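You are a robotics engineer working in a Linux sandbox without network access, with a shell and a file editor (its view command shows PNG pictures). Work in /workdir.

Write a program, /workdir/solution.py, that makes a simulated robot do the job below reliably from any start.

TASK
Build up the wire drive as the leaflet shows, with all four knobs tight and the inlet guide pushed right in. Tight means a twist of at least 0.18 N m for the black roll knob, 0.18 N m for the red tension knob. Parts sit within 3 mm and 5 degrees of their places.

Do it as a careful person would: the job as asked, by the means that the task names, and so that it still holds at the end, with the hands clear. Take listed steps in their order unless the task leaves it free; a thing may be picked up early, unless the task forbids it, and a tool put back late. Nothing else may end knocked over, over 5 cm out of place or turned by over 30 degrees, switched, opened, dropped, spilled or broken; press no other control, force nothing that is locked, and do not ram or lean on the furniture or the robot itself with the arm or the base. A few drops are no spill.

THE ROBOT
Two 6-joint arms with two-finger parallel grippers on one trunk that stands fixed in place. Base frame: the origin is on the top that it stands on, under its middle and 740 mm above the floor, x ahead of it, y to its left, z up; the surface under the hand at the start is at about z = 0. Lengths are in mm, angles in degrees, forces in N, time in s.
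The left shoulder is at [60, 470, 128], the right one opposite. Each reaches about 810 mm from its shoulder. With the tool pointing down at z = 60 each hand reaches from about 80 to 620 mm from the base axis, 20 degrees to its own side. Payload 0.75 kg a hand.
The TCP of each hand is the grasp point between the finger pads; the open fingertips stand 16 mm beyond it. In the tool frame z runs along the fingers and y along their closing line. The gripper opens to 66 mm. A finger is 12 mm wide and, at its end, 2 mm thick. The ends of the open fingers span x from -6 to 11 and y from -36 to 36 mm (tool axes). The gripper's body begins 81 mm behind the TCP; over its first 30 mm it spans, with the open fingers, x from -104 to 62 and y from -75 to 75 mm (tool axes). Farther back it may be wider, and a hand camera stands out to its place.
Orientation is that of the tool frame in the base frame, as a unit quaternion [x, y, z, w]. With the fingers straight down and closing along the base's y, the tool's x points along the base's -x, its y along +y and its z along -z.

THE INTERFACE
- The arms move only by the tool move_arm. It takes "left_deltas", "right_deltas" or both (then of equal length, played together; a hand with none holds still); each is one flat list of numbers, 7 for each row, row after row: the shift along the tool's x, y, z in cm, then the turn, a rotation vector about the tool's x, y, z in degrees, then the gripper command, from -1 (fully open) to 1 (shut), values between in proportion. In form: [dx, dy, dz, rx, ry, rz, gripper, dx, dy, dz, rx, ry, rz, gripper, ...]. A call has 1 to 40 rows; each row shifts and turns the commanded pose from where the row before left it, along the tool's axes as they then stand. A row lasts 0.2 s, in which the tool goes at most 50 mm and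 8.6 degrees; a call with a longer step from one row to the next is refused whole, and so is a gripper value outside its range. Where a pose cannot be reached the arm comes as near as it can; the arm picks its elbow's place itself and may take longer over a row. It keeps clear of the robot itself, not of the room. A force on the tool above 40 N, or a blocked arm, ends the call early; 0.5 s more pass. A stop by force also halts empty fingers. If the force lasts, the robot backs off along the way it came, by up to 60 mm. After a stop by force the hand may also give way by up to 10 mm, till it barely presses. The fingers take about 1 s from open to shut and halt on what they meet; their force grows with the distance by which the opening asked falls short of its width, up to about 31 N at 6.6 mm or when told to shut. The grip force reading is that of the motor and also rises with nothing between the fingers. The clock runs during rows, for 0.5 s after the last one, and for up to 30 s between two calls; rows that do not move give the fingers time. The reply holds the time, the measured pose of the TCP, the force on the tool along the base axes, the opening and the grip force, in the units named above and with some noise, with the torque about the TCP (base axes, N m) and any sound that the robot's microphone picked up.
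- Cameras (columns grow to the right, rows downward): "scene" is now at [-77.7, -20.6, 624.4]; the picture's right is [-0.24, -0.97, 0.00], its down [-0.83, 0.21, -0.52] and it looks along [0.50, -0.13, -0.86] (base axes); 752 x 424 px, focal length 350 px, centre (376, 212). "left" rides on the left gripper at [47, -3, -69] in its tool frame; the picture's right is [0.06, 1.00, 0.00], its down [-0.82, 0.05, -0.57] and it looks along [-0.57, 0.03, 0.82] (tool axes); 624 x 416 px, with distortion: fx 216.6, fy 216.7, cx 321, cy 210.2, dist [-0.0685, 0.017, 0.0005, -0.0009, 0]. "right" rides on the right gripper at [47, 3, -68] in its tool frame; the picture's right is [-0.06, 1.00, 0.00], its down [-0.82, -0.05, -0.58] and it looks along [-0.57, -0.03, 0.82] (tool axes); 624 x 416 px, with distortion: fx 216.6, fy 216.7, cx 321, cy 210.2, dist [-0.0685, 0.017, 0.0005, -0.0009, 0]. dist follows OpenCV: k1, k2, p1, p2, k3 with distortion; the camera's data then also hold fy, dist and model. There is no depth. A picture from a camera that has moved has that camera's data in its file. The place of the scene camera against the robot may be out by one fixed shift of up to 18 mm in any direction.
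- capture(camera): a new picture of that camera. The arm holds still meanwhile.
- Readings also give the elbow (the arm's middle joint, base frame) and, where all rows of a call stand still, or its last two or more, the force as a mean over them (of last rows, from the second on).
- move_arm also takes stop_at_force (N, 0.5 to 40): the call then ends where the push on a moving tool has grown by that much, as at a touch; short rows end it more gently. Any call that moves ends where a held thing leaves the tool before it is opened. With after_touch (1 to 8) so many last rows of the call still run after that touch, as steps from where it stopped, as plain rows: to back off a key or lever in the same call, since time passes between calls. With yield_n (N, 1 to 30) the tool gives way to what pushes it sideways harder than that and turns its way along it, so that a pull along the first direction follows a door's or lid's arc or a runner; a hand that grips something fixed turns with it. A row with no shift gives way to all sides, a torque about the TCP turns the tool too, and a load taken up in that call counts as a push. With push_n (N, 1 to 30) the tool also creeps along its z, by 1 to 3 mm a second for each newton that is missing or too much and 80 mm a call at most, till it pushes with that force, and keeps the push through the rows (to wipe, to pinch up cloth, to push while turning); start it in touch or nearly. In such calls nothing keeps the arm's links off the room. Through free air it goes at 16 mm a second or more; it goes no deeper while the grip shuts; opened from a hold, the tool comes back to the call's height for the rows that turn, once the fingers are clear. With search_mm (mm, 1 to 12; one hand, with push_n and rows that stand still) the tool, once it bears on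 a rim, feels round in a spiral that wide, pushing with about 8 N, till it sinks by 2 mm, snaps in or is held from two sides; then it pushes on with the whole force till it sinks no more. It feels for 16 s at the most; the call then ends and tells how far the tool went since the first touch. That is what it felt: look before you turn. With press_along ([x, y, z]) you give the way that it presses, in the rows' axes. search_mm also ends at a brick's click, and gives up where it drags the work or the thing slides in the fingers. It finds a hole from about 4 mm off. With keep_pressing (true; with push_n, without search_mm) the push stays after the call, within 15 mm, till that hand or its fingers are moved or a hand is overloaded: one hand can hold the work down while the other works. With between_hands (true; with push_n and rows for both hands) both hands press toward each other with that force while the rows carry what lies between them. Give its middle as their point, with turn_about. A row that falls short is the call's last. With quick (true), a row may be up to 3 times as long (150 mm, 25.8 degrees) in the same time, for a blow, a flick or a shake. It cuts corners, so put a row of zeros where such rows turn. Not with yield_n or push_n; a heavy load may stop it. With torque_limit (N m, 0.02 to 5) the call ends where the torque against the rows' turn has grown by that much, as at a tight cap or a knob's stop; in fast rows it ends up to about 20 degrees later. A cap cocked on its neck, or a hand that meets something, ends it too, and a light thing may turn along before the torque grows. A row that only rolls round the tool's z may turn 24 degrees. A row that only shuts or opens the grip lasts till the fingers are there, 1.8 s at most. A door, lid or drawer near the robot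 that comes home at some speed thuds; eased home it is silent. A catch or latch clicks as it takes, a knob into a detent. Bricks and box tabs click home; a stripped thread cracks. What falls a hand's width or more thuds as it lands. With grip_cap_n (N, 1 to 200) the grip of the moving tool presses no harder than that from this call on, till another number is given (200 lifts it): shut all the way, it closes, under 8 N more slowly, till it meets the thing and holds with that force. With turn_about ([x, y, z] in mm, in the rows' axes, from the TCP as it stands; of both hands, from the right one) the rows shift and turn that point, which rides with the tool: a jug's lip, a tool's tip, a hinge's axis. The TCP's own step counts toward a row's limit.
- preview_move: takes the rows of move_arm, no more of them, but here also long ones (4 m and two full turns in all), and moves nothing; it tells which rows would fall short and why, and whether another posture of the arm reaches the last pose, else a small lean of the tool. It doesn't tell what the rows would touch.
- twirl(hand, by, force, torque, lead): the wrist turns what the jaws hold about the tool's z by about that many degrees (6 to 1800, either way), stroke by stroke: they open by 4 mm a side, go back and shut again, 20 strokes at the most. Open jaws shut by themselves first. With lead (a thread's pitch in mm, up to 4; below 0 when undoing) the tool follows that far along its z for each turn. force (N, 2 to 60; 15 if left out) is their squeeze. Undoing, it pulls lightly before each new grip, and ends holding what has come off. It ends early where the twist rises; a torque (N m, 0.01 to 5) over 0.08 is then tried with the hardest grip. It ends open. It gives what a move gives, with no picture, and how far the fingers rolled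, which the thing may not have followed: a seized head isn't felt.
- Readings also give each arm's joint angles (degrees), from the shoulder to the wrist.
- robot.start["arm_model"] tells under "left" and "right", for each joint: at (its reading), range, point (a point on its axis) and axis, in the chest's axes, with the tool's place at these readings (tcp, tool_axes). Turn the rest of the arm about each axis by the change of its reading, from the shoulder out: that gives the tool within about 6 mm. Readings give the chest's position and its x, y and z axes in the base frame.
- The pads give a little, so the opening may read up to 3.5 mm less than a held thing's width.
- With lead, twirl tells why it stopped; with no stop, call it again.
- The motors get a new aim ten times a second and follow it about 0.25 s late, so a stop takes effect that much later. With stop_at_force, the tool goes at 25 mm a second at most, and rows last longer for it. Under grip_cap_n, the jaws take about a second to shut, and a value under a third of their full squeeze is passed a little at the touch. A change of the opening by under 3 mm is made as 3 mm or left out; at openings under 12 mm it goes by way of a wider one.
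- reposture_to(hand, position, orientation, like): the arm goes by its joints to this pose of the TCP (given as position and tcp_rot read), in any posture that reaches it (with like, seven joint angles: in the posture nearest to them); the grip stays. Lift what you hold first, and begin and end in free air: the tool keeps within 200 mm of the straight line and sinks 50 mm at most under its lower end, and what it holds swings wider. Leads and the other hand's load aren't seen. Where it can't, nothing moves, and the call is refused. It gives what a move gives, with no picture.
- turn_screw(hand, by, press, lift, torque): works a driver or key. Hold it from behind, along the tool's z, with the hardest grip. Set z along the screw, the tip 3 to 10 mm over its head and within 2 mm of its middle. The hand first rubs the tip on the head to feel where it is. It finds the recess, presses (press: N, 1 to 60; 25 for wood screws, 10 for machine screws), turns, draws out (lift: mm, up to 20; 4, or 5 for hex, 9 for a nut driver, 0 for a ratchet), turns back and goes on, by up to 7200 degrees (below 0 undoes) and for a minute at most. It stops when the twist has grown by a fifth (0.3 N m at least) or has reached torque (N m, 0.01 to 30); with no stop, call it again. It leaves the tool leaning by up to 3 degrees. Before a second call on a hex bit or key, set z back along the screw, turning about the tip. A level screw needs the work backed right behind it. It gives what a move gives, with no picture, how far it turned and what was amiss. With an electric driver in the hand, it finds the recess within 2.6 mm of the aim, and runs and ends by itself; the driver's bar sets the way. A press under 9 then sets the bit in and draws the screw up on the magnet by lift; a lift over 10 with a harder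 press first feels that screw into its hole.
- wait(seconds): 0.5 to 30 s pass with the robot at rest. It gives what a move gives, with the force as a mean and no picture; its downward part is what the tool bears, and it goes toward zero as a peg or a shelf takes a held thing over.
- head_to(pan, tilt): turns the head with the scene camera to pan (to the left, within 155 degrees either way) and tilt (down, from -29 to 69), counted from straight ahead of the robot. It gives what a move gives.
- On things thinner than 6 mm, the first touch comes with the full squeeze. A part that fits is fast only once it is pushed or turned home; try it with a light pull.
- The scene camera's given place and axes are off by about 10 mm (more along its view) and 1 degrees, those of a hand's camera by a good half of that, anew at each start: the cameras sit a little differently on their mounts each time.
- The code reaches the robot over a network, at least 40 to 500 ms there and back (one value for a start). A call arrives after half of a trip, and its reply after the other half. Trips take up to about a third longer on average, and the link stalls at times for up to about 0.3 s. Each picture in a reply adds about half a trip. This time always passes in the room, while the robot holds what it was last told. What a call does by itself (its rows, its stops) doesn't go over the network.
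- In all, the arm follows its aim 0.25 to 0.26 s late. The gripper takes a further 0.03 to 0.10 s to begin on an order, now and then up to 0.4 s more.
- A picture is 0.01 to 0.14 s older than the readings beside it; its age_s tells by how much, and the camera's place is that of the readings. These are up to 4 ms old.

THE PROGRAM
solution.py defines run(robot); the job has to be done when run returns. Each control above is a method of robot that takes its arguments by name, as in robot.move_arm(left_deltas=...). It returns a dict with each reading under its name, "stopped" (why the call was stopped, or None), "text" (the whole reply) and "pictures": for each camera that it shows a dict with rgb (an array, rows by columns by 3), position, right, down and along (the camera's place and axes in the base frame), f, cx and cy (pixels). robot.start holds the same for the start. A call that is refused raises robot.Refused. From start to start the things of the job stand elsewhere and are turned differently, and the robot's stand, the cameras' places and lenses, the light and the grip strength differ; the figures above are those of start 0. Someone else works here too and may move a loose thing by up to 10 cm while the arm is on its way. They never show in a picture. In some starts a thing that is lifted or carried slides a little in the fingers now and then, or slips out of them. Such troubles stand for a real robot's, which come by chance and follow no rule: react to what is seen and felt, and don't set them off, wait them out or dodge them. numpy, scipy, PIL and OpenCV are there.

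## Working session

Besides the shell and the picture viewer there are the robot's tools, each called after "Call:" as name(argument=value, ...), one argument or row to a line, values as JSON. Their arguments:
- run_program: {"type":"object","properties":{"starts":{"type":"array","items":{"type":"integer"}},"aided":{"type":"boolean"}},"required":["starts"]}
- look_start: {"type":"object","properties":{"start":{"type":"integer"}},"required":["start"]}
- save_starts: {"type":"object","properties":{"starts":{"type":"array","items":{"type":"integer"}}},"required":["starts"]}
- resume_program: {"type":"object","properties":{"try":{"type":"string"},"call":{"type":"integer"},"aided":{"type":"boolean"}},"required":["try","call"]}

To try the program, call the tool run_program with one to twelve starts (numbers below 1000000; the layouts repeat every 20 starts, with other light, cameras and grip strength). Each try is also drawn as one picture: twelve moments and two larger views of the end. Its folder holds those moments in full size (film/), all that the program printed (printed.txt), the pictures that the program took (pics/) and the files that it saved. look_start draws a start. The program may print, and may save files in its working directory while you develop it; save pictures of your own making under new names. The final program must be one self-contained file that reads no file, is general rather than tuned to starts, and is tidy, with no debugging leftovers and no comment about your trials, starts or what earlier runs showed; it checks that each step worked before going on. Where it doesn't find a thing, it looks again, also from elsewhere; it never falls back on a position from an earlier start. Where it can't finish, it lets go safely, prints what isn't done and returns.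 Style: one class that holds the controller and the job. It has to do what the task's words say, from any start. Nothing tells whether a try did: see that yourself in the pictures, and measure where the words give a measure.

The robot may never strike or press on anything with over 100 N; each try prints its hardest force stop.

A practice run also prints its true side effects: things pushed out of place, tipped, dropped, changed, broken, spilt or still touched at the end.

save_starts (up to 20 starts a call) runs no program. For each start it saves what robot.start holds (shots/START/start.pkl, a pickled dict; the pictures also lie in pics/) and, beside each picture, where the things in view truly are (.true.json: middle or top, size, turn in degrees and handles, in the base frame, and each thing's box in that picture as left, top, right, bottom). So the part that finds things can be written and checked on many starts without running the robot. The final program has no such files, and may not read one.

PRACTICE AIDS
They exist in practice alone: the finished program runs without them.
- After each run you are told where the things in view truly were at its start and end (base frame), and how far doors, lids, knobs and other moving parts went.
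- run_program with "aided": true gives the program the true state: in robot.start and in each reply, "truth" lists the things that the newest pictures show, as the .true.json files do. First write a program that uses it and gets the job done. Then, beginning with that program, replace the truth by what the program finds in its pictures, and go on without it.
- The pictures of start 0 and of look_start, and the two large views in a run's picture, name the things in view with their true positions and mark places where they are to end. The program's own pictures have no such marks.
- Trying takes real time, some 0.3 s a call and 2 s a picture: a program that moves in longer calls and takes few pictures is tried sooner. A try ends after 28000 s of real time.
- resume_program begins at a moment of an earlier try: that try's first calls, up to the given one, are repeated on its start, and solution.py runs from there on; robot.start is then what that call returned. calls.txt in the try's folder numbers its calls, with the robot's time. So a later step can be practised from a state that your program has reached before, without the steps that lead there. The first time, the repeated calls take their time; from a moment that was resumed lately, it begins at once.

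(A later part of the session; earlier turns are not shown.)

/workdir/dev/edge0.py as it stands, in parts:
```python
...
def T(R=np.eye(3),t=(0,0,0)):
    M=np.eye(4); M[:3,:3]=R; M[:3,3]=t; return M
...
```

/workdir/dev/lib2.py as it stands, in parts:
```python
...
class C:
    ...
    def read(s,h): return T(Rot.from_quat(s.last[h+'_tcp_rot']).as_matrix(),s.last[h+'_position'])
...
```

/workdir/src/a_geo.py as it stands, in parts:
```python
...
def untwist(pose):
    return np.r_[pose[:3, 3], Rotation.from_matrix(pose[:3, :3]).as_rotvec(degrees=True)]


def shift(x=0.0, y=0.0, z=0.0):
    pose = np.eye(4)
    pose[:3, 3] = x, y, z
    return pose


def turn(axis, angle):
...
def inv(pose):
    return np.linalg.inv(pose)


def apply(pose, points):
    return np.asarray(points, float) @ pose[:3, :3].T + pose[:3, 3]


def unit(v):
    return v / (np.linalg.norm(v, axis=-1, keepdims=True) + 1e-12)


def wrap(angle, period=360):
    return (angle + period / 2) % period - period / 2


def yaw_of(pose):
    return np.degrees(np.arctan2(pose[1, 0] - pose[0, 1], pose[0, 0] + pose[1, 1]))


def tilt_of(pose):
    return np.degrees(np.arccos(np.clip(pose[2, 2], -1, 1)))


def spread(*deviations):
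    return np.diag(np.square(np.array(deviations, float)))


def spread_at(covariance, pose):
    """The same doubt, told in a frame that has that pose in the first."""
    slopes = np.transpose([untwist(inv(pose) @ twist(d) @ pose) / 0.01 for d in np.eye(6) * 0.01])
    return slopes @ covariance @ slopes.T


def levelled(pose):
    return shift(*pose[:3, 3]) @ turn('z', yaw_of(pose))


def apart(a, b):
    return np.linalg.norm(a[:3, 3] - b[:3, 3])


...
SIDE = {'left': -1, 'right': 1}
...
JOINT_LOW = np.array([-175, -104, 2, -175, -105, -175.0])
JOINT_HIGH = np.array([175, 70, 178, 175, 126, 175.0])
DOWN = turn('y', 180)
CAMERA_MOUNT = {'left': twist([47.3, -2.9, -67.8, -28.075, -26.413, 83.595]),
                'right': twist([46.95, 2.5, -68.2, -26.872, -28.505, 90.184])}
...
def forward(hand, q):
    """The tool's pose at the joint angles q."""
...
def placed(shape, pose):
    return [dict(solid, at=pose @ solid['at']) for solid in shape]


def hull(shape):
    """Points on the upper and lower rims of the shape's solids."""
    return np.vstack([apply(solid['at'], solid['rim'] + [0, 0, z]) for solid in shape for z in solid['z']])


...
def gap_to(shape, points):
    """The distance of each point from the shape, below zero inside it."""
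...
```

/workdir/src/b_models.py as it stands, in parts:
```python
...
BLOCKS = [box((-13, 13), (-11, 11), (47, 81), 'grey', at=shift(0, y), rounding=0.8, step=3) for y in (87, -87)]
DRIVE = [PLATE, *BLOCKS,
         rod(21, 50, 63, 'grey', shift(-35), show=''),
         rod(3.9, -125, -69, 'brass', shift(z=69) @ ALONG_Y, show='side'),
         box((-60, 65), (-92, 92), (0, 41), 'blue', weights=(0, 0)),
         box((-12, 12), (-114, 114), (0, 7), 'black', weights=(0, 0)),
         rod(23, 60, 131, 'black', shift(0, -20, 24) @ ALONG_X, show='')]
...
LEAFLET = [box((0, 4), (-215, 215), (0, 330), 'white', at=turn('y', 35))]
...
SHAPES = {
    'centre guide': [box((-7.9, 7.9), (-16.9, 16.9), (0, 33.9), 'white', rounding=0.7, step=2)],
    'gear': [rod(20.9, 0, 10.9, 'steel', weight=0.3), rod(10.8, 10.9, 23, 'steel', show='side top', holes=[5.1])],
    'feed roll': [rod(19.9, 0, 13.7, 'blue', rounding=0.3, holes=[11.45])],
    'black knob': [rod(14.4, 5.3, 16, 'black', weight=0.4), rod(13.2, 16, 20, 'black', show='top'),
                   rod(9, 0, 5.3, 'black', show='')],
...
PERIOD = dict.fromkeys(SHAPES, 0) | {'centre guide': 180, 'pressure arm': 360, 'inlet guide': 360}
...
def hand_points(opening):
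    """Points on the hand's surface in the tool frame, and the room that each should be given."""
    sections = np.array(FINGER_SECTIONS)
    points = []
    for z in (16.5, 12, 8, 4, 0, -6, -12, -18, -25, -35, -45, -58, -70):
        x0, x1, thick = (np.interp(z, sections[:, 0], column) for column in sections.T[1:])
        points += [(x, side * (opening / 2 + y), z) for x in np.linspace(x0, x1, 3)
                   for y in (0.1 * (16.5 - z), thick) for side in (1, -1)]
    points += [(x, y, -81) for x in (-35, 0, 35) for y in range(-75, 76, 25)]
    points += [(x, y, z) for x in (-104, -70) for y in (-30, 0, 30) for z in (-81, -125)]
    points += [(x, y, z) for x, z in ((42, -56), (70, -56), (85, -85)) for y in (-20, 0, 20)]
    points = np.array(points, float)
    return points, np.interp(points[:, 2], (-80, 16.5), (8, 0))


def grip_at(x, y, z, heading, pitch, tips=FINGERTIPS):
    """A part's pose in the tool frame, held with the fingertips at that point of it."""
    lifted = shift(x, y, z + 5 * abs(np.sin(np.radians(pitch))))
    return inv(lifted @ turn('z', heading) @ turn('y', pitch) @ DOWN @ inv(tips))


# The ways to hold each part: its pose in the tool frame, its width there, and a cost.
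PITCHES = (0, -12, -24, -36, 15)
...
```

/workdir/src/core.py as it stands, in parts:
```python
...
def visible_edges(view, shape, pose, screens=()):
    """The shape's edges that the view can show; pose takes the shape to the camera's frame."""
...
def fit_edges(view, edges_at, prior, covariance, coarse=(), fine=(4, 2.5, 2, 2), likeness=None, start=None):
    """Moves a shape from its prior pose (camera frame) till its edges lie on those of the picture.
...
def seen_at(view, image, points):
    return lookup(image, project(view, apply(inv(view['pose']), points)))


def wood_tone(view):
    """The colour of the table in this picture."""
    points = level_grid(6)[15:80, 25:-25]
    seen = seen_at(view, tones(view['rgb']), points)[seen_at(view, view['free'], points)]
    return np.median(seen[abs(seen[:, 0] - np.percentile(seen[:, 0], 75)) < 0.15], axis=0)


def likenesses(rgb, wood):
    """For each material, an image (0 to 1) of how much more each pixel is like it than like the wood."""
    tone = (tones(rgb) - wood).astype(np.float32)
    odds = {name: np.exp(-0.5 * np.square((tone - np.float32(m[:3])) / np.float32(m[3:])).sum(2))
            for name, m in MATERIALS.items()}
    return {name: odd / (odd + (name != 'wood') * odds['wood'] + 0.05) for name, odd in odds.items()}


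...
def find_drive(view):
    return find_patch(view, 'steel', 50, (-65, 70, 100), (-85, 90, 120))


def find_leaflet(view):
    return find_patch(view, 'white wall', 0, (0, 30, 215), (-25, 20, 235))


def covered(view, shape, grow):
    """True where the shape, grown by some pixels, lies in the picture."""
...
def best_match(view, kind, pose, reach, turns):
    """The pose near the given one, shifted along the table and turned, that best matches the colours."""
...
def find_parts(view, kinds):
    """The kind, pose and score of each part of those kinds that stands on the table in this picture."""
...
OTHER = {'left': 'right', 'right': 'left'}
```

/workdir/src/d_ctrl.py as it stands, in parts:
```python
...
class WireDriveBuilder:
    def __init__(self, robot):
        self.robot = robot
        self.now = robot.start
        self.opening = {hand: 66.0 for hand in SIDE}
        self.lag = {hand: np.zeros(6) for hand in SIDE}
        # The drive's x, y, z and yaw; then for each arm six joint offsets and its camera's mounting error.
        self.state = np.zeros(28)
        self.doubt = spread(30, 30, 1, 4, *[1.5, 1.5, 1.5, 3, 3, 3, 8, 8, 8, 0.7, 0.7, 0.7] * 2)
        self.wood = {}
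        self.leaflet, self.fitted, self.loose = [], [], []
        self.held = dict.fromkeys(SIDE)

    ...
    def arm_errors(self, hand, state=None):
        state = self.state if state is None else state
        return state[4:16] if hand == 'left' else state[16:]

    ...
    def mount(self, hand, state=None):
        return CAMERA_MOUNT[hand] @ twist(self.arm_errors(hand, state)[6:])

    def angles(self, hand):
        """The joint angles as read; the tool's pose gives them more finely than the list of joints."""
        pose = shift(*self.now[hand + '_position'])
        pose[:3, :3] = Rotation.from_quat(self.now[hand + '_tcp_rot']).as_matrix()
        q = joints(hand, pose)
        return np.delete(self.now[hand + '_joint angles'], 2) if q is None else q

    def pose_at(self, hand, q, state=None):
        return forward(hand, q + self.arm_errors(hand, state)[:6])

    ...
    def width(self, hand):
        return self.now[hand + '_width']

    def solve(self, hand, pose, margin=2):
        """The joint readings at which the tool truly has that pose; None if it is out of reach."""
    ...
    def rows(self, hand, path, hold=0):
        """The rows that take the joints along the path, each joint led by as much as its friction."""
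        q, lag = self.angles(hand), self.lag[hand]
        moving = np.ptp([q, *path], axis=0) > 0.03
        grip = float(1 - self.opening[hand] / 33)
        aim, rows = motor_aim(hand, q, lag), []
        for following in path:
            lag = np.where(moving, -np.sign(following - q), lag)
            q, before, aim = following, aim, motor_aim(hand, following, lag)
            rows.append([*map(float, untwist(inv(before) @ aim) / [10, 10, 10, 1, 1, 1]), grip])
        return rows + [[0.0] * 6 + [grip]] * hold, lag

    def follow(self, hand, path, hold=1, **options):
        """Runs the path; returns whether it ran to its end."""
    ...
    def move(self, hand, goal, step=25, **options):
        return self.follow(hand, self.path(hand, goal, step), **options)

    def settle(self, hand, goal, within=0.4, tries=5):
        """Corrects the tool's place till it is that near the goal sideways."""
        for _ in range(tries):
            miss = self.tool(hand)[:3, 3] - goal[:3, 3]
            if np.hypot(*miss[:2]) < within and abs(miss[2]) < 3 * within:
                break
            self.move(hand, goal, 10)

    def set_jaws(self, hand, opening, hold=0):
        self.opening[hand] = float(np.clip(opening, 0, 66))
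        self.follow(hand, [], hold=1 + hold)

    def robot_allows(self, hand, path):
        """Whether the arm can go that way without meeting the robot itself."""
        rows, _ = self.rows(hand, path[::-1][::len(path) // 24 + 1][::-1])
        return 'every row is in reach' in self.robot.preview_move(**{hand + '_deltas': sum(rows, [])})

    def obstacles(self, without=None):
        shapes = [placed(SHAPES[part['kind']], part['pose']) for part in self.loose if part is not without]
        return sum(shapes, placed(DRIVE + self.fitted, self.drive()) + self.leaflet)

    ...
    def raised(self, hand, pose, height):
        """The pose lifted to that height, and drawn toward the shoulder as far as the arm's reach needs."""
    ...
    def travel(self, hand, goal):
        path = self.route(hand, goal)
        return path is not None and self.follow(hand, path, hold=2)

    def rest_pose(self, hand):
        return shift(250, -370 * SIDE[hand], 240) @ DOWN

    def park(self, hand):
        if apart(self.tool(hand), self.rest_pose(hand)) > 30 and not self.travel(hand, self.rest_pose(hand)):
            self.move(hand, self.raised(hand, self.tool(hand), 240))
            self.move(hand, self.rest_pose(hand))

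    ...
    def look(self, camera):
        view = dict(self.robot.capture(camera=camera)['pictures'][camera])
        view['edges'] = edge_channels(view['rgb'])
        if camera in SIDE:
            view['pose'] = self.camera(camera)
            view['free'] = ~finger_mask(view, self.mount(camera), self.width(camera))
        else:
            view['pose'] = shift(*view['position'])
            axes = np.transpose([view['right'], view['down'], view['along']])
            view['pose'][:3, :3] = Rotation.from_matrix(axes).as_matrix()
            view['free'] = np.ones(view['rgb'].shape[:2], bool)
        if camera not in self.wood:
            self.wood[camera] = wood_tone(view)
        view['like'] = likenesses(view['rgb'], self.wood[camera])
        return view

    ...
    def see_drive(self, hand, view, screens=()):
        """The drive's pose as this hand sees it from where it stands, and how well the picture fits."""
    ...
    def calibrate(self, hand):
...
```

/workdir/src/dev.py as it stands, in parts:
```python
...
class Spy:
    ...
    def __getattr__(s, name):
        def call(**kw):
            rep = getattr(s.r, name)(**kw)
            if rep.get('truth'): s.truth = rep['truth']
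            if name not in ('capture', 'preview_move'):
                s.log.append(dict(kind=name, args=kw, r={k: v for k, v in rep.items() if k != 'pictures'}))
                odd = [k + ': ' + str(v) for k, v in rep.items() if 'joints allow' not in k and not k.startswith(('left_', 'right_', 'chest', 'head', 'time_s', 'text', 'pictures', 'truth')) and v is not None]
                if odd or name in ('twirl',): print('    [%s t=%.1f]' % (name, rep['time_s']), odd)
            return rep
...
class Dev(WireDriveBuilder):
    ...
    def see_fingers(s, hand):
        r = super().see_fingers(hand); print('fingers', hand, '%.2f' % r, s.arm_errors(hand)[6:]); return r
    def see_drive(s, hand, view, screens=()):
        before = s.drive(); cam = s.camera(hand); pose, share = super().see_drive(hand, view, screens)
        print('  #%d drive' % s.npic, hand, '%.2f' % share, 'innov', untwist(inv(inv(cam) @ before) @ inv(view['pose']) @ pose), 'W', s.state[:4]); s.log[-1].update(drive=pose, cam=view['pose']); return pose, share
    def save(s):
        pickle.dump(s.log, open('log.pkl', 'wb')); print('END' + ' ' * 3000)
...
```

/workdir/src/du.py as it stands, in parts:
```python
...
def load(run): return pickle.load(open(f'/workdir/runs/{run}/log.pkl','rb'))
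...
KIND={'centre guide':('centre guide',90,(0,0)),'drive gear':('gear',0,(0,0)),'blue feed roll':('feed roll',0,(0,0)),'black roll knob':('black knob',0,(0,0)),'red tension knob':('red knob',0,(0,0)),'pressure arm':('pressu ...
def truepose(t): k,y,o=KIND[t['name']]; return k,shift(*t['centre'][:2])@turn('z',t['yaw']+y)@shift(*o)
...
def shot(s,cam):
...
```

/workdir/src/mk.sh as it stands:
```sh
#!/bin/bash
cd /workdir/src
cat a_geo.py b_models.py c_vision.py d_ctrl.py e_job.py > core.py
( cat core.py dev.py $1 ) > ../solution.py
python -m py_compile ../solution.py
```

```bash
cd /workdir/src; python - <<'E'
s=open('a_geo.py').read()
s=s.replace("JOINT_HIGH = np.array([175, 70, 178, 175, 126, 175.0])","JOINT_HIGH = np.array([79, 70, 152, 175, 126, 175.0])  # Beyond these the arm meets its own base.")
s=s.replace("DOWN = turn('y', 180)","DOWN = turn('y', 180)\nOTHER = {'left': 'right', 'right': 'left'}")
open('a_geo.py','w').write(s)
s=open('b_models.py').read()
s=s.replace("[(x, y, z) for x, z in ((42, -56), (70, -56), (85, -85)) for y in (-20, 0, 20)]","[(x, y, z) for x, z in ((42, -58), (68, -60), (68, -85)) for y in (-15, 15)]")
a=s.index("# The ways to hold each part"); 
s=s[:a]+'''def grips(x, y, z, headings, width, cost=0.0):
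    return [dict(pose=grip_at(x, y, z, heading, pitch), width=width, cost=cost + (pitch / 20) ** 2, fits=pitch > -30)
            for heading in headings for pitch in (0, -12, -24, -33, -41, 15)]


def knob_grips(z, width):
    """A knob is screwed on only when it is held on the axis of the wrist."""
    on_axis = dict(pose=grip_at(0, 0, z, 0, 0, shift(z=16.5)), width=width, cost=0, fits=True)
    return [on_axis] + [dict(grip, fits=False) for grip in grips(0, 0, z - 2, [0], width)]


# The ways to hold each part: its pose in the tool frame, its width there, a cost, and whether it can be fitted so.
GRIPS = {'centre guide': grips(0, 0, 17, [90], 15.8) + grips(0, 0, 17, [0], 33.8, 0.5),
         'gear': grips(0, 0, 12.5, [0], 21.6),
         'feed roll': grips(0, 0, 2.5, [0], 39.8),
         'black knob': knob_grips(9, 28.8),
         'pressure arm': grips(0, 25, 5, [90, 270], 23.8) + grips(0, -25, 5, [90, 270], 23.8),
         'red knob': knob_grips(11, 26),
         'inlet guide': grips(0, 11.5, 2.5, [90, 270], 18.3)}

# The leaflet's steps: the part, its seat on the drive, the way out of the seat, and how far along it the part comes free.
UP, LEFT = np.array([0, 0, 1.0]), np.array([0, 1.0, 0])
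LIFT = 28 * UP
STEPS = [dict(kind=kind, seat=seat, out=out, depth=depth) for kind, seat, out, depth in [
    ('centre guide', shift(z=50), UP, 10.5),
    *[('gear', shift(-20.5, y, 52), UP, 32) for y in (40, -40)],
    *[('feed roll', shift(-20.5, y, 63), UP, 12) for y in (40, -40)],
    *[('black knob', shift(-20.5, y, 75), UP, 9) for y in (40, -40)],
    *[('pressure arm', shift(44, y, 50), UP, 31) for y in (40, -40)],
    *[('red knob', shift(44, y, 72), UP, 9) for y in (63, -63)],
    ('inlet guide', shift(0, 98, 61), LEFT, 29)]]
'''
open('b_models.py','w').write(s)
s=open('d_ctrl.py').read()
s=s.replace("rows.append([*map(float, untwist(inv(before) @ aim) / [10, 10, 10, 1, 1, 1]), grip])","rows.append([*map(float, np.round(untwist(inv(before) @ aim), 4) / [10, 10, 10, 1, 1, 1]), grip])")
s=s.replace("""            view['free'] = np.ones(view['rgb'].shape[:2], bool)
""","""            view['pose'] = self.scene_error @ view['pose']
            view['free'] = np.ones(view['rgb'].shape[:2], bool)
""")
s=s.replace("        self.wood = {}\n","        self.wood, self.scene_error = {}, np.eye(4)\n")
s=s.replace("""    def set_jaws(self, hand, opening, hold=0):
        self.opening[hand] = float(np.clip(opening, 0, 66))
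        self.follow(hand, [], hold=1 + hold)
""","""    def set_jaws(self, hand, opening, hold=0, **options):
        self.opening[hand] = float(np.clip(opening, 0, 66))
        self.follow(hand, [], hold=1 + hold, **options)

    def roll(self, hand):
        return SIDE[hand] * self.angles(hand)[5]

    def rolling(self, hand, angles):
        \"\"\"The path on which the wrist alone turns to those angles, clockwise as the tool looks.\"\"\"
        return [np.r_[self.angles(hand)[:5], SIDE[hand] * angle] for angle in angles]

    def roll_to(self, hand, angle, step=23, **options):
        count = int(abs(angle - self.roll(hand)) / step) + 1
        return self.follow(hand, self.rolling(hand, np.linspace(self.roll(hand), angle, count + 1)[1:]), **options)

    def press(self, hand, direction, force, path=(), hold=2, **options):
        \"\"\"Pushes in that direction (base axes) with that force, while following the path.\"\"\"
        ahead = self.solve(hand, shift(*3 * direction) @ self.tool(hand), -5)
        along = unit((inv(forward(hand, self.angles(hand))) @ forward(hand, ahead))[:3, 3])
        self.lag[hand] = np.where(abs(ahead - self.angles(hand)) > 0.05, np.sign(self.angles(hand) - ahead),
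                                  self.lag[hand])
        return self.follow(hand, list(path), hold, push_n=force, press_along=along.tolist(), **options)
""")
open('d_ctrl.py','w').write(s)
E
cat > e_job.py <<'E'
    def begin(self):
        for hand in SIDE:
            self.move(hand, self.rest_pose(hand))
        self.now = self.robot.head_to(pan=0, tilt=60)
        view = self.look('scene')
        drive, _ = find_drive(view)
        leaflet, _ = find_leaflet(view)
        self.state[:4] = *drive[:3, 3], yaw_of(drive)
        self.leaflet = placed(LEAFLET, leaflet)
        for hand in SIDE:
            self.calibrate(hand)
            self.park(hand)
        self.scene_error = shift(*(self.drive()[:2, 3] - drive[:2, 3] - [3, 0]))
        self.leaflet = placed(self.leaflet, self.scene_error)
        self.notice(self.look('scene'))

    # ------------------------------------------------------------ the loose parts

    def notice(self, view):
        """Brings the list of loose parts up to date with this picture."""
        built = placed(DRIVE + self.fitted, self.drive())
        view['clear'] = view['free'] & ~covered(view, built + self.leaflet, 3)
        eye, parts = view['pose'][:3, 3], []
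        for kind, pose, score in find_parts(view, SHAPES):
            part = dict(kind=kind, pose=pose, score=score)
            if middle_of(part)[0, 0] < 570 and gap_to(built, middle_of(part))[0] > 5:
                parts.append(part)
        for part in self.loose:
            shown = seen_at(view, view['clear'], hull(shape_of(part))).mean()
            if shown < 0.9 or np.linalg.norm(middle_of(part) - eye) > 1.8 * eye[2]:
                parts.append(part)
        self.loose = []
        for part in sorted(parts, key=lambda p: -p['score'] - 0.2 * (p['kind'] == 'pressure arm')):
            if not any(overlap(part, other) for other in self.loose):
                self.loose.append(part)

    def forget(self, part):
        self.loose = [other for other in self.loose if not overlap(part, other)]

    def see_shape(self, view, kind, pose, doubt, screens=(), reach=5):
        """Fits a part's edges in the picture; returns its pose and the share of them that was found."""
        def edges_at(fit):
            return visible_edges(view, SHAPES[kind], fit, hidden)
        hidden = placed(screens, inv(pose))
        fit, _, share = fit_edges(view, edges_at, inv(view['pose']) @ pose, doubt, (), (reach, 3, 2, 2))
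        return view['pose'] @ fit, share

    def see_loose(self, hand, part):
        """Looks at a part from nearby; returns it as now seen, or None if it is not there."""
        view, kind = self.look(hand), part['kind']
        self.notice(view)
        near = [other for other in self.loose if other['kind'] == kind and apart(other['pose'], part['pose']) < 25]
        part = near[0] if near else part
        pose, score = best_match(view, kind, part['pose'], 6, (0, -10, 10) if PERIOD[kind] else (0,))
        others = [other for other in self.loose if other is not part]
        pose, share = self.see_shape(view, kind, pose, spread(2, 2, 1, 0.5, 0.5, 6 if PERIOD[kind] else 0.01),
                                     placed(DRIVE, self.drive()))
        self.note('loose', kind, 'score %.2f share %.2f' % (score, share), pose[:3, 3], round(yaw_of(pose)))
        self.loose = others
        if score < 0.4 or share < 0.35:
            return None
        part = dict(kind=kind, pose=levelled(pose), score=score)
        self.forget(part)
        self.loose.append(part)
        return part

    def see_held(self, hand, view):
        """Finds how the held part sits in the fingers; returns the share of its edges that was found."""
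        part, tool = self.held[hand], view['pose'] @ inv(self.mount(hand))
        doubt = spread_at(spread(2, 0.5, 1.5, 1, 3, 1.5), part['grip'])
        pose, share = self.see_shape(view, part['kind'], tool @ part['grip'], doubt)
        self.note('held', part['kind'], 'share %.2f' % share, untwist(inv(tool) @ pose @ inv(part['grip'])), 'w', self.width(hand))
        part['grip'] = inv(tool) @ pose
        return share

    def holds(self, hand):
        return self.held[hand] is not None and -5 < self.width(hand) - self.held[hand]['width'] < 3

    # ------------------------------------------------------------ choosing how to hold a part

    def strain(self, hand, tool):
        """A cost for a pose of the tool that grows near the ends of the arm's range."""
        q = self.solve(hand, tool, 3)
        if q is None:
            return np.inf
        return (max(0, 55 - q[2]) / 15 + max(0, abs(q[5]) - 120) / 30
                + max(0, q[2] - 140) / 4 + max(0, q[0] - 73) / 2)

    def stances(self, hand, kind, grip, pose, way, obstacles):
        """The poses, cheapest first, from which the hand can hold a part there and leave by that way."""
        tools = [pose @ turn('z', angle) @ inv(grip['pose']) for angle in range(0, 360, PERIOD[kind] or 15)]
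        costs = np.array([self.strain(hand, tool) + self.strain(hand, shift(*way) @ tool) for tool in tools]) / 2
        tools, costs = [tool for tool, cost in zip(tools, costs) if cost < np.inf], costs[costs < np.inf]
        if not tools:
            return []
        room = np.minimum(*[self.room([shift(*way * share) @ tool for tool in tools], grip['width'] + 9, obstacles)
                            for share in (0, 0.5)])
        costs = costs + np.clip(6 - room, 0, None) / 2
        return sorted([(c, tool) for c, r, tool in zip(costs, room, tools) if r > -0.5], key=lambda s: s[0])

    def plans(self, part, place, way, fitting):
        """The ways in which one hand can take the part and bring it to that place."""
        kind, plans, obstacles = part['kind'], [], self.obstacles(part)
        for hand in SIDE:
            for grip in GRIPS[kind]:
                takes = grip['fits'] >= fitting and self.stances(hand, kind, grip, part['pose'], LIFT, obstacles)
                puts = takes and self.stances(hand, kind, grip, place, way, obstacles)
                if puts:
                    plans.append(dict(cost=grip['cost'] + takes[0][0] + puts[0][0] + 10 * max(0, 0.6 - part['score']),
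                                      part=part, hand=hand, grip=grip, takes=takes, puts=puts, way=way,
                                      fitting=fitting))
        return plans

    def detours(self, part, seat, way):
        """Plans that set the part down at a free place from which it can be fitted."""
        obstacles, plans = self.obstacles(part), []
        places = np.mgrid[160:480:25, -300:301:25, 10:11].reshape(3, -1).T
        size = np.linalg.norm(np.ptp(hull(SHAPES[part['kind']]), axis=0)[:2]) / 2
        places = places[gap_to(obstacles, places) > size + 30]
        places = places[np.argsort(np.linalg.norm(places - [220, 0, 0], axis=1))]
        for x, y, _ in places[:120:3]:
            for angle in range(0, PERIOD[part['kind']] or 1, 60):
                spot = shift(x, y) @ turn('z', angle) @ shift(*-hull(SHAPES[part['kind']]).mean(0)[:2])
                first = self.plans(part, spot, LIFT, False)
                then = first and self.plans(dict(part, pose=spot), seat, way, True)
                if then:
                    later = min(plan['cost'] for plan in then)
                    plans += [dict(plan, cost=plan['cost'] + later + 5) for plan in first]
            if len(plans) > 60:
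                break
        return plans

    def allowed(self, hand, stances, way):
        """The first of the stances that the arm can take without meeting the robot itself."""
        for _, tool in stances[:6]:
            stops = [self.pose_at(hand, self.angles(hand)), self.raised(hand, tool, 150), shift(*way) @ tool, tool]
            path = [self.angles(hand)]
            for stop in stops[1:]:
                path += self.path(hand, stop, 120, path[-1])
            if self.robot_allows(hand, path[1:]):
                return tool
        return None

    def choose(self, step):
        """The best plan that brings a part to the step's seat, or nearer to it; None if there is none."""
        seat, way = self.drive() @ step['seat'], step['out'] * (step['depth'] + 8)
        parts = [part for part in self.loose if part['kind'] == step['kind']][:3]
        plans = [plan for part in parts for plan in self.plans(part, seat, way, True)]
        for widened in (False, True):
            if widened:
                plans += [plan for part in parts[:2] for plan in self.detours(part, seat, way)]
            for plan in sorted(plans, key=lambda plan: plan['cost'])[:8]:
                if plan['cost'] < 8 or widened:
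                    plan['take'] = self.allowed(plan['hand'], plan['takes'], LIFT)
                    plan['put'] = self.allowed(plan['hand'], plan['puts'], plan['way'])
                    if plan['take'] is not None and plan['put'] is not None:
                        return plan
        return None

    # ------------------------------------------------------------ taking and placing

    def take(self, plan):
        """Picks the part up; returns whether it is in the hand."""
        hand, grip, part = plan['hand'], plan['grip'], plan['part']
        self.park(OTHER[hand])
        self.set_jaws(hand, grip['width'] + 26)
        if not self.travel(hand, shift(*LIFT) @ plan['take']):
            return False
        part = self.see_loose(hand, part)
        if part is None:
            return False
        stances = self.stances(hand, part['kind'], grip, part['pose'], LIFT, self.obstacles(part))
        tools = [tool for _, tool in stances if apart(tool, plan['take']) < 15
                 and np.linalg.norm(untwist(inv(tool) @ plan['take'])[3:]) < (12 if PERIOD[part['kind']] else 8)]
        if not tools:
            return False
        self.set_jaws(hand, grip['width'] + 13)
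        self.settle(hand, shift(*LIFT * 0.8) @ tools[0], 1.5, 2)
        self.move(hand, shift(z=4) @ tools[0], 8)
        self.settle(hand, tools[0], 0.8, 4)
        self.note('at grasp', untwist(inv(tools[0]) @ self.tool(hand)))
        self.set_jaws(hand, 0, hold=2, grip_cap_n=200)
        self.forget(part)
        seen = inv(self.tool(hand)) @ tools[0] @ grip['pose']
        self.held[hand] = dict(kind=part['kind'], width=grip['width'], grip=shift(y=(grip['pose'] - seen)[1, 3]) @ seen)
        self.move(hand, shift(*LIFT) @ tools[0], 8, hold=2)
        return self.holds(hand) and self.see_held(hand, self.look(hand)) > 0.35

    def let_go(self, hand):
        """Opens the fingers a little and lifts them clear."""
        self.set_jaws(hand, self.width(hand) + 10, hold=2, grip_cap_n=200)
        self.held[hand] = None
        self.move(hand, self.raised(hand, self.tool(hand), self.tool(hand)[2, 3] + 30), 8, hold=2)

    def set_down(self, plan):
        hand, part = plan['hand'], self.held[plan['hand']]
        if not self.travel(hand, shift(*LIFT) @ plan['put']) or not self.holds(hand):
            return
        self.see_held(hand, self.look(hand))
        place = levelled(self.tool(hand) @ part['grip'])
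        place[2, 3] = 0
        self.move(hand, shift(z=4) @ place @ inv(part['grip']), 8)
        self.move(hand, shift(z=-1) @ place @ inv(part['grip']), 2, hold=2)
        self.note('set down', untwist(inv(place) @ self.tool(hand) @ part['grip']))
        self.let_go(hand)
        self.loose.append(dict(kind=part['kind'], pose=place, score=0.9))
        self.see_loose(hand, self.loose[-1])

    def aim(self, hand, step):
        """Looks at the held part and the drive; returns the part's seat, turned as the part is held."""
        view, part = self.look(hand), self.held[hand]
        self.see_held(hand, view)
        drive, _ = self.see_drive(hand, view, placed(SHAPES[part['kind']], self.tool(hand) @ part['grip']))
        seat = drive @ step['seat']
        angle, period = yaw_of(inv(seat) @ self.tool(hand) @ part['grip']), PERIOD[part['kind']]
        return seat @ turn('z', angle - (wrap(angle, period) if period else 0))

    def lead(self, hand, step, seat, gap, pace=6):
        """Brings the held part to that distance from its seat."""
        self.move(hand, shift(*step['out'] * gap) @ seat @ inv(self.held[hand]['grip']), pace)

    def offset(self, hand, step, seat):
        """How far the held part still is from its seat, and how far its leading end lies to the side."""
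        end = [0, -28.8, 8] if step['kind'] == 'inlet guide' else [0, 0, 0]
        miss = apply(self.tool(hand) @ self.held[hand]['grip'], end) - apply(seat, end)
        return miss @ step['out'], np.linalg.norm(np.cross(miss, step['out']))

    def line_up(self, hand, step, seat):
        """Brings the part to the mouth of its seat, always from one side, so that friction plays no tricks."""
        for attempt in range(8):
            for gap in (9, 5, 1.5)[attempt == 0:]:
                self.lead(hand, step, seat, step['depth'] + gap)
            self.note('lined', untwist(inv(seat) @ self.tool(hand) @ self.held[hand]['grip']), '%.1f' % self.offset(hand, step, seat)[1])
            if self.offset(hand, step, seat)[1] < 0.8 + 0.1 * attempt:
                break

    def enter(self, hand, step):
        """Starts the held part on its seat; returns the seat, or None if the part does not go on."""
        for _ in range(4):
            seat = self.aim(hand, step)
            self.lead(hand, step, seat, step['depth'] + 8)
            seat = self.aim(hand, step)
            self.line_up(hand, step, seat)
            self.press(hand, -step['out'], 8, search_mm=3)
            self.see_held(hand, self.look(hand))
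            self.note('pressed', untwist(inv(seat) @ self.tool(hand) @ self.held[hand]['grip']), self.now[hand + '_wrist_force'])
            if self.offset(hand, step, seat)[0] < step['depth'] - (1 if 'knob' in step['kind'] else 4):
                return seat
            self.ease(hand, step)
            self.lead(hand, step, seat, step['depth'] + 8)
        return None

    def ease(self, hand, step):
        """Takes the push off a part."""
        self.press(hand, -step['out'], 1, hold=5, yield_n=1)

    def work_home(self, hand, step, seat):
        """Pushes a started part on, turning a round one to and fro till it is home."""
        for force in (5, 10) if step['out'] is UP else (15, 30):
            if self.offset(hand, step, seat)[0] < (1.5 if step['out'] is UP else -9):
                break
            turns = (5, 10, 15, 10, 5, 0, -5, -10, -15, -10, -5, 0) if not PERIOD[step['kind']] else [0] * 10
            self.press(hand, -step['out'], force, self.rolling(hand, self.roll(hand) + np.array(turns)))
            self.see_held(hand, self.look(hand))
            self.note('worked', force, untwist(inv(seat) @ self.tool(hand) @ self.held[hand]['grip']), self.now[hand + '_wrist_force'])
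        self.ease(hand, step)
        self.note('eased', untwist(inv(seat) @ self.tool(hand) @ self.held[hand]['grip']), self.now[hand + '_wrist_force'])

    def twist_on(self, hand):
        return np.dot(self.now[hand + '_moment'], self.tool(hand)[:3, 2])

    def screw_home(self, hand, step, seat):
        part = self.held[hand]
        axis = seat @ inv(GRIPS[step['kind']][0]['pose'])
        self.press(hand, -UP, 3, self.rolling(hand, np.linspace(self.roll(hand), 165, 16)[1:]))
        self.note('first', untwist(inv(seat) @ self.tool(hand) @ part['grip']), self.twist_on(hand))
        self.ease(hand, step)
        height = self.offset(hand, step, seat)[0]
        for stroke in range(12):
            self.set_jaws(hand, part['width'] + 9, hold=1)
            self.roll_to(hand, -165)
            goal = shift(z=max(height, 1)) @ axis
            goal = goal @ turn('z', yaw_of(inv(goal) @ self.tool(hand)))
            self.settle(hand, goal, 0.8, 4)
            self.note('  seen', self.see_seated(hand, step), untwist(inv(goal) @ self.tool(hand)))
            self.set_jaws(hand, 0, hold=1, grip_cap_n=10)
            free = self.roll_to(hand, 165, torque_limit=0.12)
            self.note('stroke', stroke, 'roll %.0f' % self.roll(hand), 'twist %.2f' % self.twist_on(hand), self.now[hand + '_wrist_force'], self.width(hand), self.now[hand + '_grasp_force'])
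            height -= 1.15 * (self.roll(hand) + 165) / 330
            if not free and height < 2:
                break
        self.set_jaws(hand, part['width'] + 9, hold=1)
        self.roll_to(hand, -60)
        self.roll_to(hand, -30, 3)
        self.note('free twist %.2f' % self.twist_on(hand))
        self.set_jaws(hand, 0, hold=2, grip_cap_n=200)
        out = []
        for k in range(self.tighten_steps):
            self.roll_to(hand, self.roll(hand) + 4, 2)
            out.append((round(self.roll(hand), 1), round(-self.twist_on(hand), 2)))
        self.note('tighten', np.array(out).T.tolist())

    tighten_steps = 22

    def see_seated(self, hand, step):
        """How far from its seat the part is seen to stand, and the share of its edges that shows it."""
        view = self.look(hand)
        drive, _ = self.see_drive(hand, view, placed(SHAPES[step['kind']], self.drive() @ step['seat']))
        doubt = spread(*(0.3 + 2 * step['out']), 0.3, 0.3, 0.3)
        fits = [self.see_shape(view, step['kind'], drive @ shift(*step['out'] * gap) @ step['seat'], doubt,
                               placed(self.fitted + BLOCKS, drive), 4) for gap in np.arange(0, step['depth'], 3.5)]
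        pose, share = max(fits, key=lambda fit: fit[1])
        return round((inv(drive @ step['seat']) @ pose)[:3, 3] @ step['out'], 2), round(share, 2)

    def fit(self, plan, step):
        hand = plan['hand']
        if not self.travel(hand, shift(*plan['way']) @ plan['put']) or not self.holds(hand):
            return False
        if 'knob' in step['kind']:
            self.roll_to(hand, -150, 12)
        seat = self.enter(hand, step)
        if seat is None:
            return False
        if 'knob' in step['kind']:
            self.screw_home(hand, step, seat)
        else:
            self.work_home(hand, step, seat)
        self.let_go(hand)
        self.note('SEATED', self.see_seated(hand, step))
        return True

    def install(self, step):
        for _ in range(10):
            plan = self.choose(step)
            if plan is None:
                self.note('no plan', [(p['kind'], p['pose'][:2, 3].round(), round(p['score'], 2)) for p in self.loose])
                raise RuntimeError('no plan')
            self.note('plan', plan['hand'], 'cost %.1f' % plan['cost'], 'fit' if plan['fitting'] else 'STAGE', 'tilt %.0f' % tilt_of(plan['take'] @ DOWN), plan['take'][:3, 3], plan['put'][:3, 3])
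            if self.take(plan):
                if not plan['fitting']:
                    self.set_down(plan)
                elif self.fit(plan, step):
                    self.fitted += placed(SHAPES[step['kind']], step['seat'])
                    return
            if self.held[plan['hand']]:
                raise RuntimeError('still held %s' % self.width(plan['hand']))
        raise RuntimeError('too many tries')

    def build(self):
        self.begin()
        for step in STEPS:
            self.note('== STEP', step['kind'], step['seat'][:3, 3], 't=%.0f' % self.now['time_s'])
            self.install(step)
        for hand in SIDE:
            self.park(hand)

    def note(self, *words):
        print('  ', *words)


E
cat >> b_models.py <<'E'


def shape_of(part):
    return placed(SHAPES[part['kind']], part['pose'])


def middle_of(part):
    return hull(shape_of(part)).mean(0, keepdims=True)


def overlap(a, b):
    """Whether two sightings of parts claim the same piece of the table."""
    return min(gap_to(shape_of(a), middle_of(b))[0], gap_to(shape_of(b), middle_of(a))[0]) < 4


E
python - <<'E'
s=open('/workdir/src/d_ctrl.py').read()
s=s.replace("shapes = [placed(SHAPES[part['kind']], part['pose']) for part in self.loose if part is not without]","shapes = [shape_of(part) for part in self.loose if without is None or not overlap(part, without)]")
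open('/workdir/src/d_ctrl.py','w').write(s)
s=open('/workdir/src/dev.py').read()
s=s.replace("""print('  #%d drive' % s.npic, hand, '%.2f' % share, 'innov', untwist(inv(inv(cam) @ before) @ inv(view['pose']) @ pose), 'W', s.state[:4]);""","""d = untwist(inv(inv(cam) @ before) @ inv(view['pose']) @ pose)
        if share < 0.65 or abs(d[:3]).max() > 1.2: print('   #%d drive' % s.npic, hand, '%.2f' % share, 'innov', d, 'W', s.state[:4])
       """)
s=s.replace("print('fingers', hand, '%.2f' % r, s.arm_errors(hand)[6:]);","r < 0.8 and print('fingers', hand, '%.2f' % r, s.arm_errors(hand)[6:]);")
s=s.replace("    def save(s):","    def note(s, *w): print('  #%d' % getattr(s, 'npic', -1), *w)\n    def save(s):")
s=s.replace("print('    [%s t=%.1f]' % (name, rep['time_s']), odd)","print('    [%s t=%.1f]' % (name, rep['time_s']), [o.replace('; the commanded pose is now the measured one', '') for o in odd if not o.startswith('stopped in row')])")
open('/workdir/src/dev.py','w').write(s)
E
echo "def experiment(b): b.build()" > e6.py; ./mk.sh e6.py
cat > t.py <<'E'
from du import *
import time
class R: start={}
class B(WireDriveBuilder):
    def allowed(s,h,st,w): return st[0][1]
def layout(s):
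    b=B(R); v,_=shot(s,'scene'); v['like']=likenesses(v['rgb'],wood_tone(v)); D=find_drive(v)[0]; b.state[:4]=D[0,3]+2,D[1,3],0,0; b.leaflet=placed(LEAFLET,find_leaflet(v)[0])
    for c in ('scene','left','right'):
        for k in (s,s+20,s+40):
            for t in json.load(open(f'/workdir/shots/{k}/pics/000_{c}.true.json'))['things']:
                if t['name'] in KIND:
                    p=dict(kind=truepose(t)[0],pose=truepose(t)[1],score=.8)
                    if not any(overlap(p,o) for o in b.loose): b.loose.append(p)
    return b
if __name__=='__main__':
  for s in range(20):
    b=layout(s); out=[]; t0=time.time(); n=len(b.loose)
    for st in STEPS:
        o=''
        for k in range(3):
            p=b.choose(st)
            if p is None: o+='NONE'; break
            o+='%s%.0f'%(p['hand'][0],p['cost'])+('/%.0f'%tilt_of(p['take']@DOWN) if tilt_of(p['take']@DOWN)>20 else ''); b.forget(p['part'])
            if p['fitting']: break
            o+='>'; b.loose.append(dict(p['part'],pose=p['put']@p['grip']['pose']))
        out.append(o); b.fitted+=placed(SHAPES[st['kind']],st['seat'])
    print(s,b.state[:2].round(),n,' '.join(out),'%.0fs'%(time.time()-t0),[(p['kind'],p['pose'][:2,3].round()) for p in b.loose])
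E
cp t.py lay.py; python lay.py
```

```text
0 [ 290. -100.] 12 r1 l0 l4/24 r1 r1 r0 r0 r2 r2 r0 r1 l1/24 1s []
1 [340.   0.] 12 l1 l0 l0 l1 r1 r5>l0 r0 r2/24 r3 r5>l0 r0 l1 30s []
2 [ 340. -100.] 12 r0 l1 r2 r1 l6>r1 r0 r0 r2 NONE r1 r1 l1/24 49s [('pressure arm', array([ 238., -148.]))]
3 [290. -50.] 12 l1 l0 l1 l1 r1 r0 r2 r2 r1 r1 r1 l3 2s []
4 [ 342. -100.] 12 l3/24 r0 r2 l1 l6>r1 r0 r0 r2 r1 r2 r3 l1/24 9s []
5 [340.   0.] 12 l1 l0 r0 l1 l1 r5>l0 r3 r2/24 r2 r5>l0 r0 l1/24 38s []
6 [240. -50.] 12 l11/41>l1 l0 l10/41>l1 r1 l1 r0 r0 r2 r3 r0 r7/24>r0 l3 16s []
7 [ 340. -100.] 12 r2/24 l1 l5>r0 r1 r3/24 r0 r0 r2 r3/24 r0 r7>r0 l1 11s []
8 [340.   0.] 12 l1 l0 l1 l1 l1 r5>l0 r0 r3/24 r2 r5>l0 r0 l1 27s []
9 [342.  50.] 12 l0 l0 l2 l1 l1 r5>l0 r0 r5/24 r4 r5>l0 r1 l1 37s []
10 [290.  50.] 12 l1 l0 l0 l1 l3 l6>l0 r0 r5/24 NONE l7/24>l0 r0 l2 34s [('pressure arm', array([  81., -290.]))]
11 [340.   0.] 12 l1 l0 r0 l1 l1 r5>l0 r0 r2/24 r8>r2 r5>l0 r0 l1 28s []
12 [340.   0.] 12 l3/24 l0 l0 l1 r1 r5>l0 r0 r3/24 r2 r5>l0 r1 l1 25s []
13 [290. -50.] 12 l1 l0 r0 l1 l3/24 r0 r0 r2 r2 r2 r6>r0 l1/24 10s []
14 [340.   0.] 12 l4/24 l0 l0 l1 l1 r5>l0 r0 r2/24 r8>r2 r5>l0 r0 l1 20s []
15 [340.   0.] 12 l1 l0 l0 l1 r1 r5>l0 r0 r2/24 r2 r5>l0 r0 l3 28s []
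16 [340.   0.] 12 l1 l0 l0 l1 l3/24 r5>l0 r0 l2 r2 r5>l0 r0 l3 28s []
17 [ 340. -100.] 12 r2 l1 r1/24 r1 l6>r1 r0 r1 r2 r3 r0 r2 l1/24 4s []
18 [ 340. -100.] 12 r1 r1 l6>r0 r1 l6>r1 r0 r0 r2 r1 r0 r0 l1 8s []
19 [ 290. -100.] 12 r2 r0 r2/24 l1 r1 r0 r0 r2 r5 r1 r5>r0 l3/24 7s []
```

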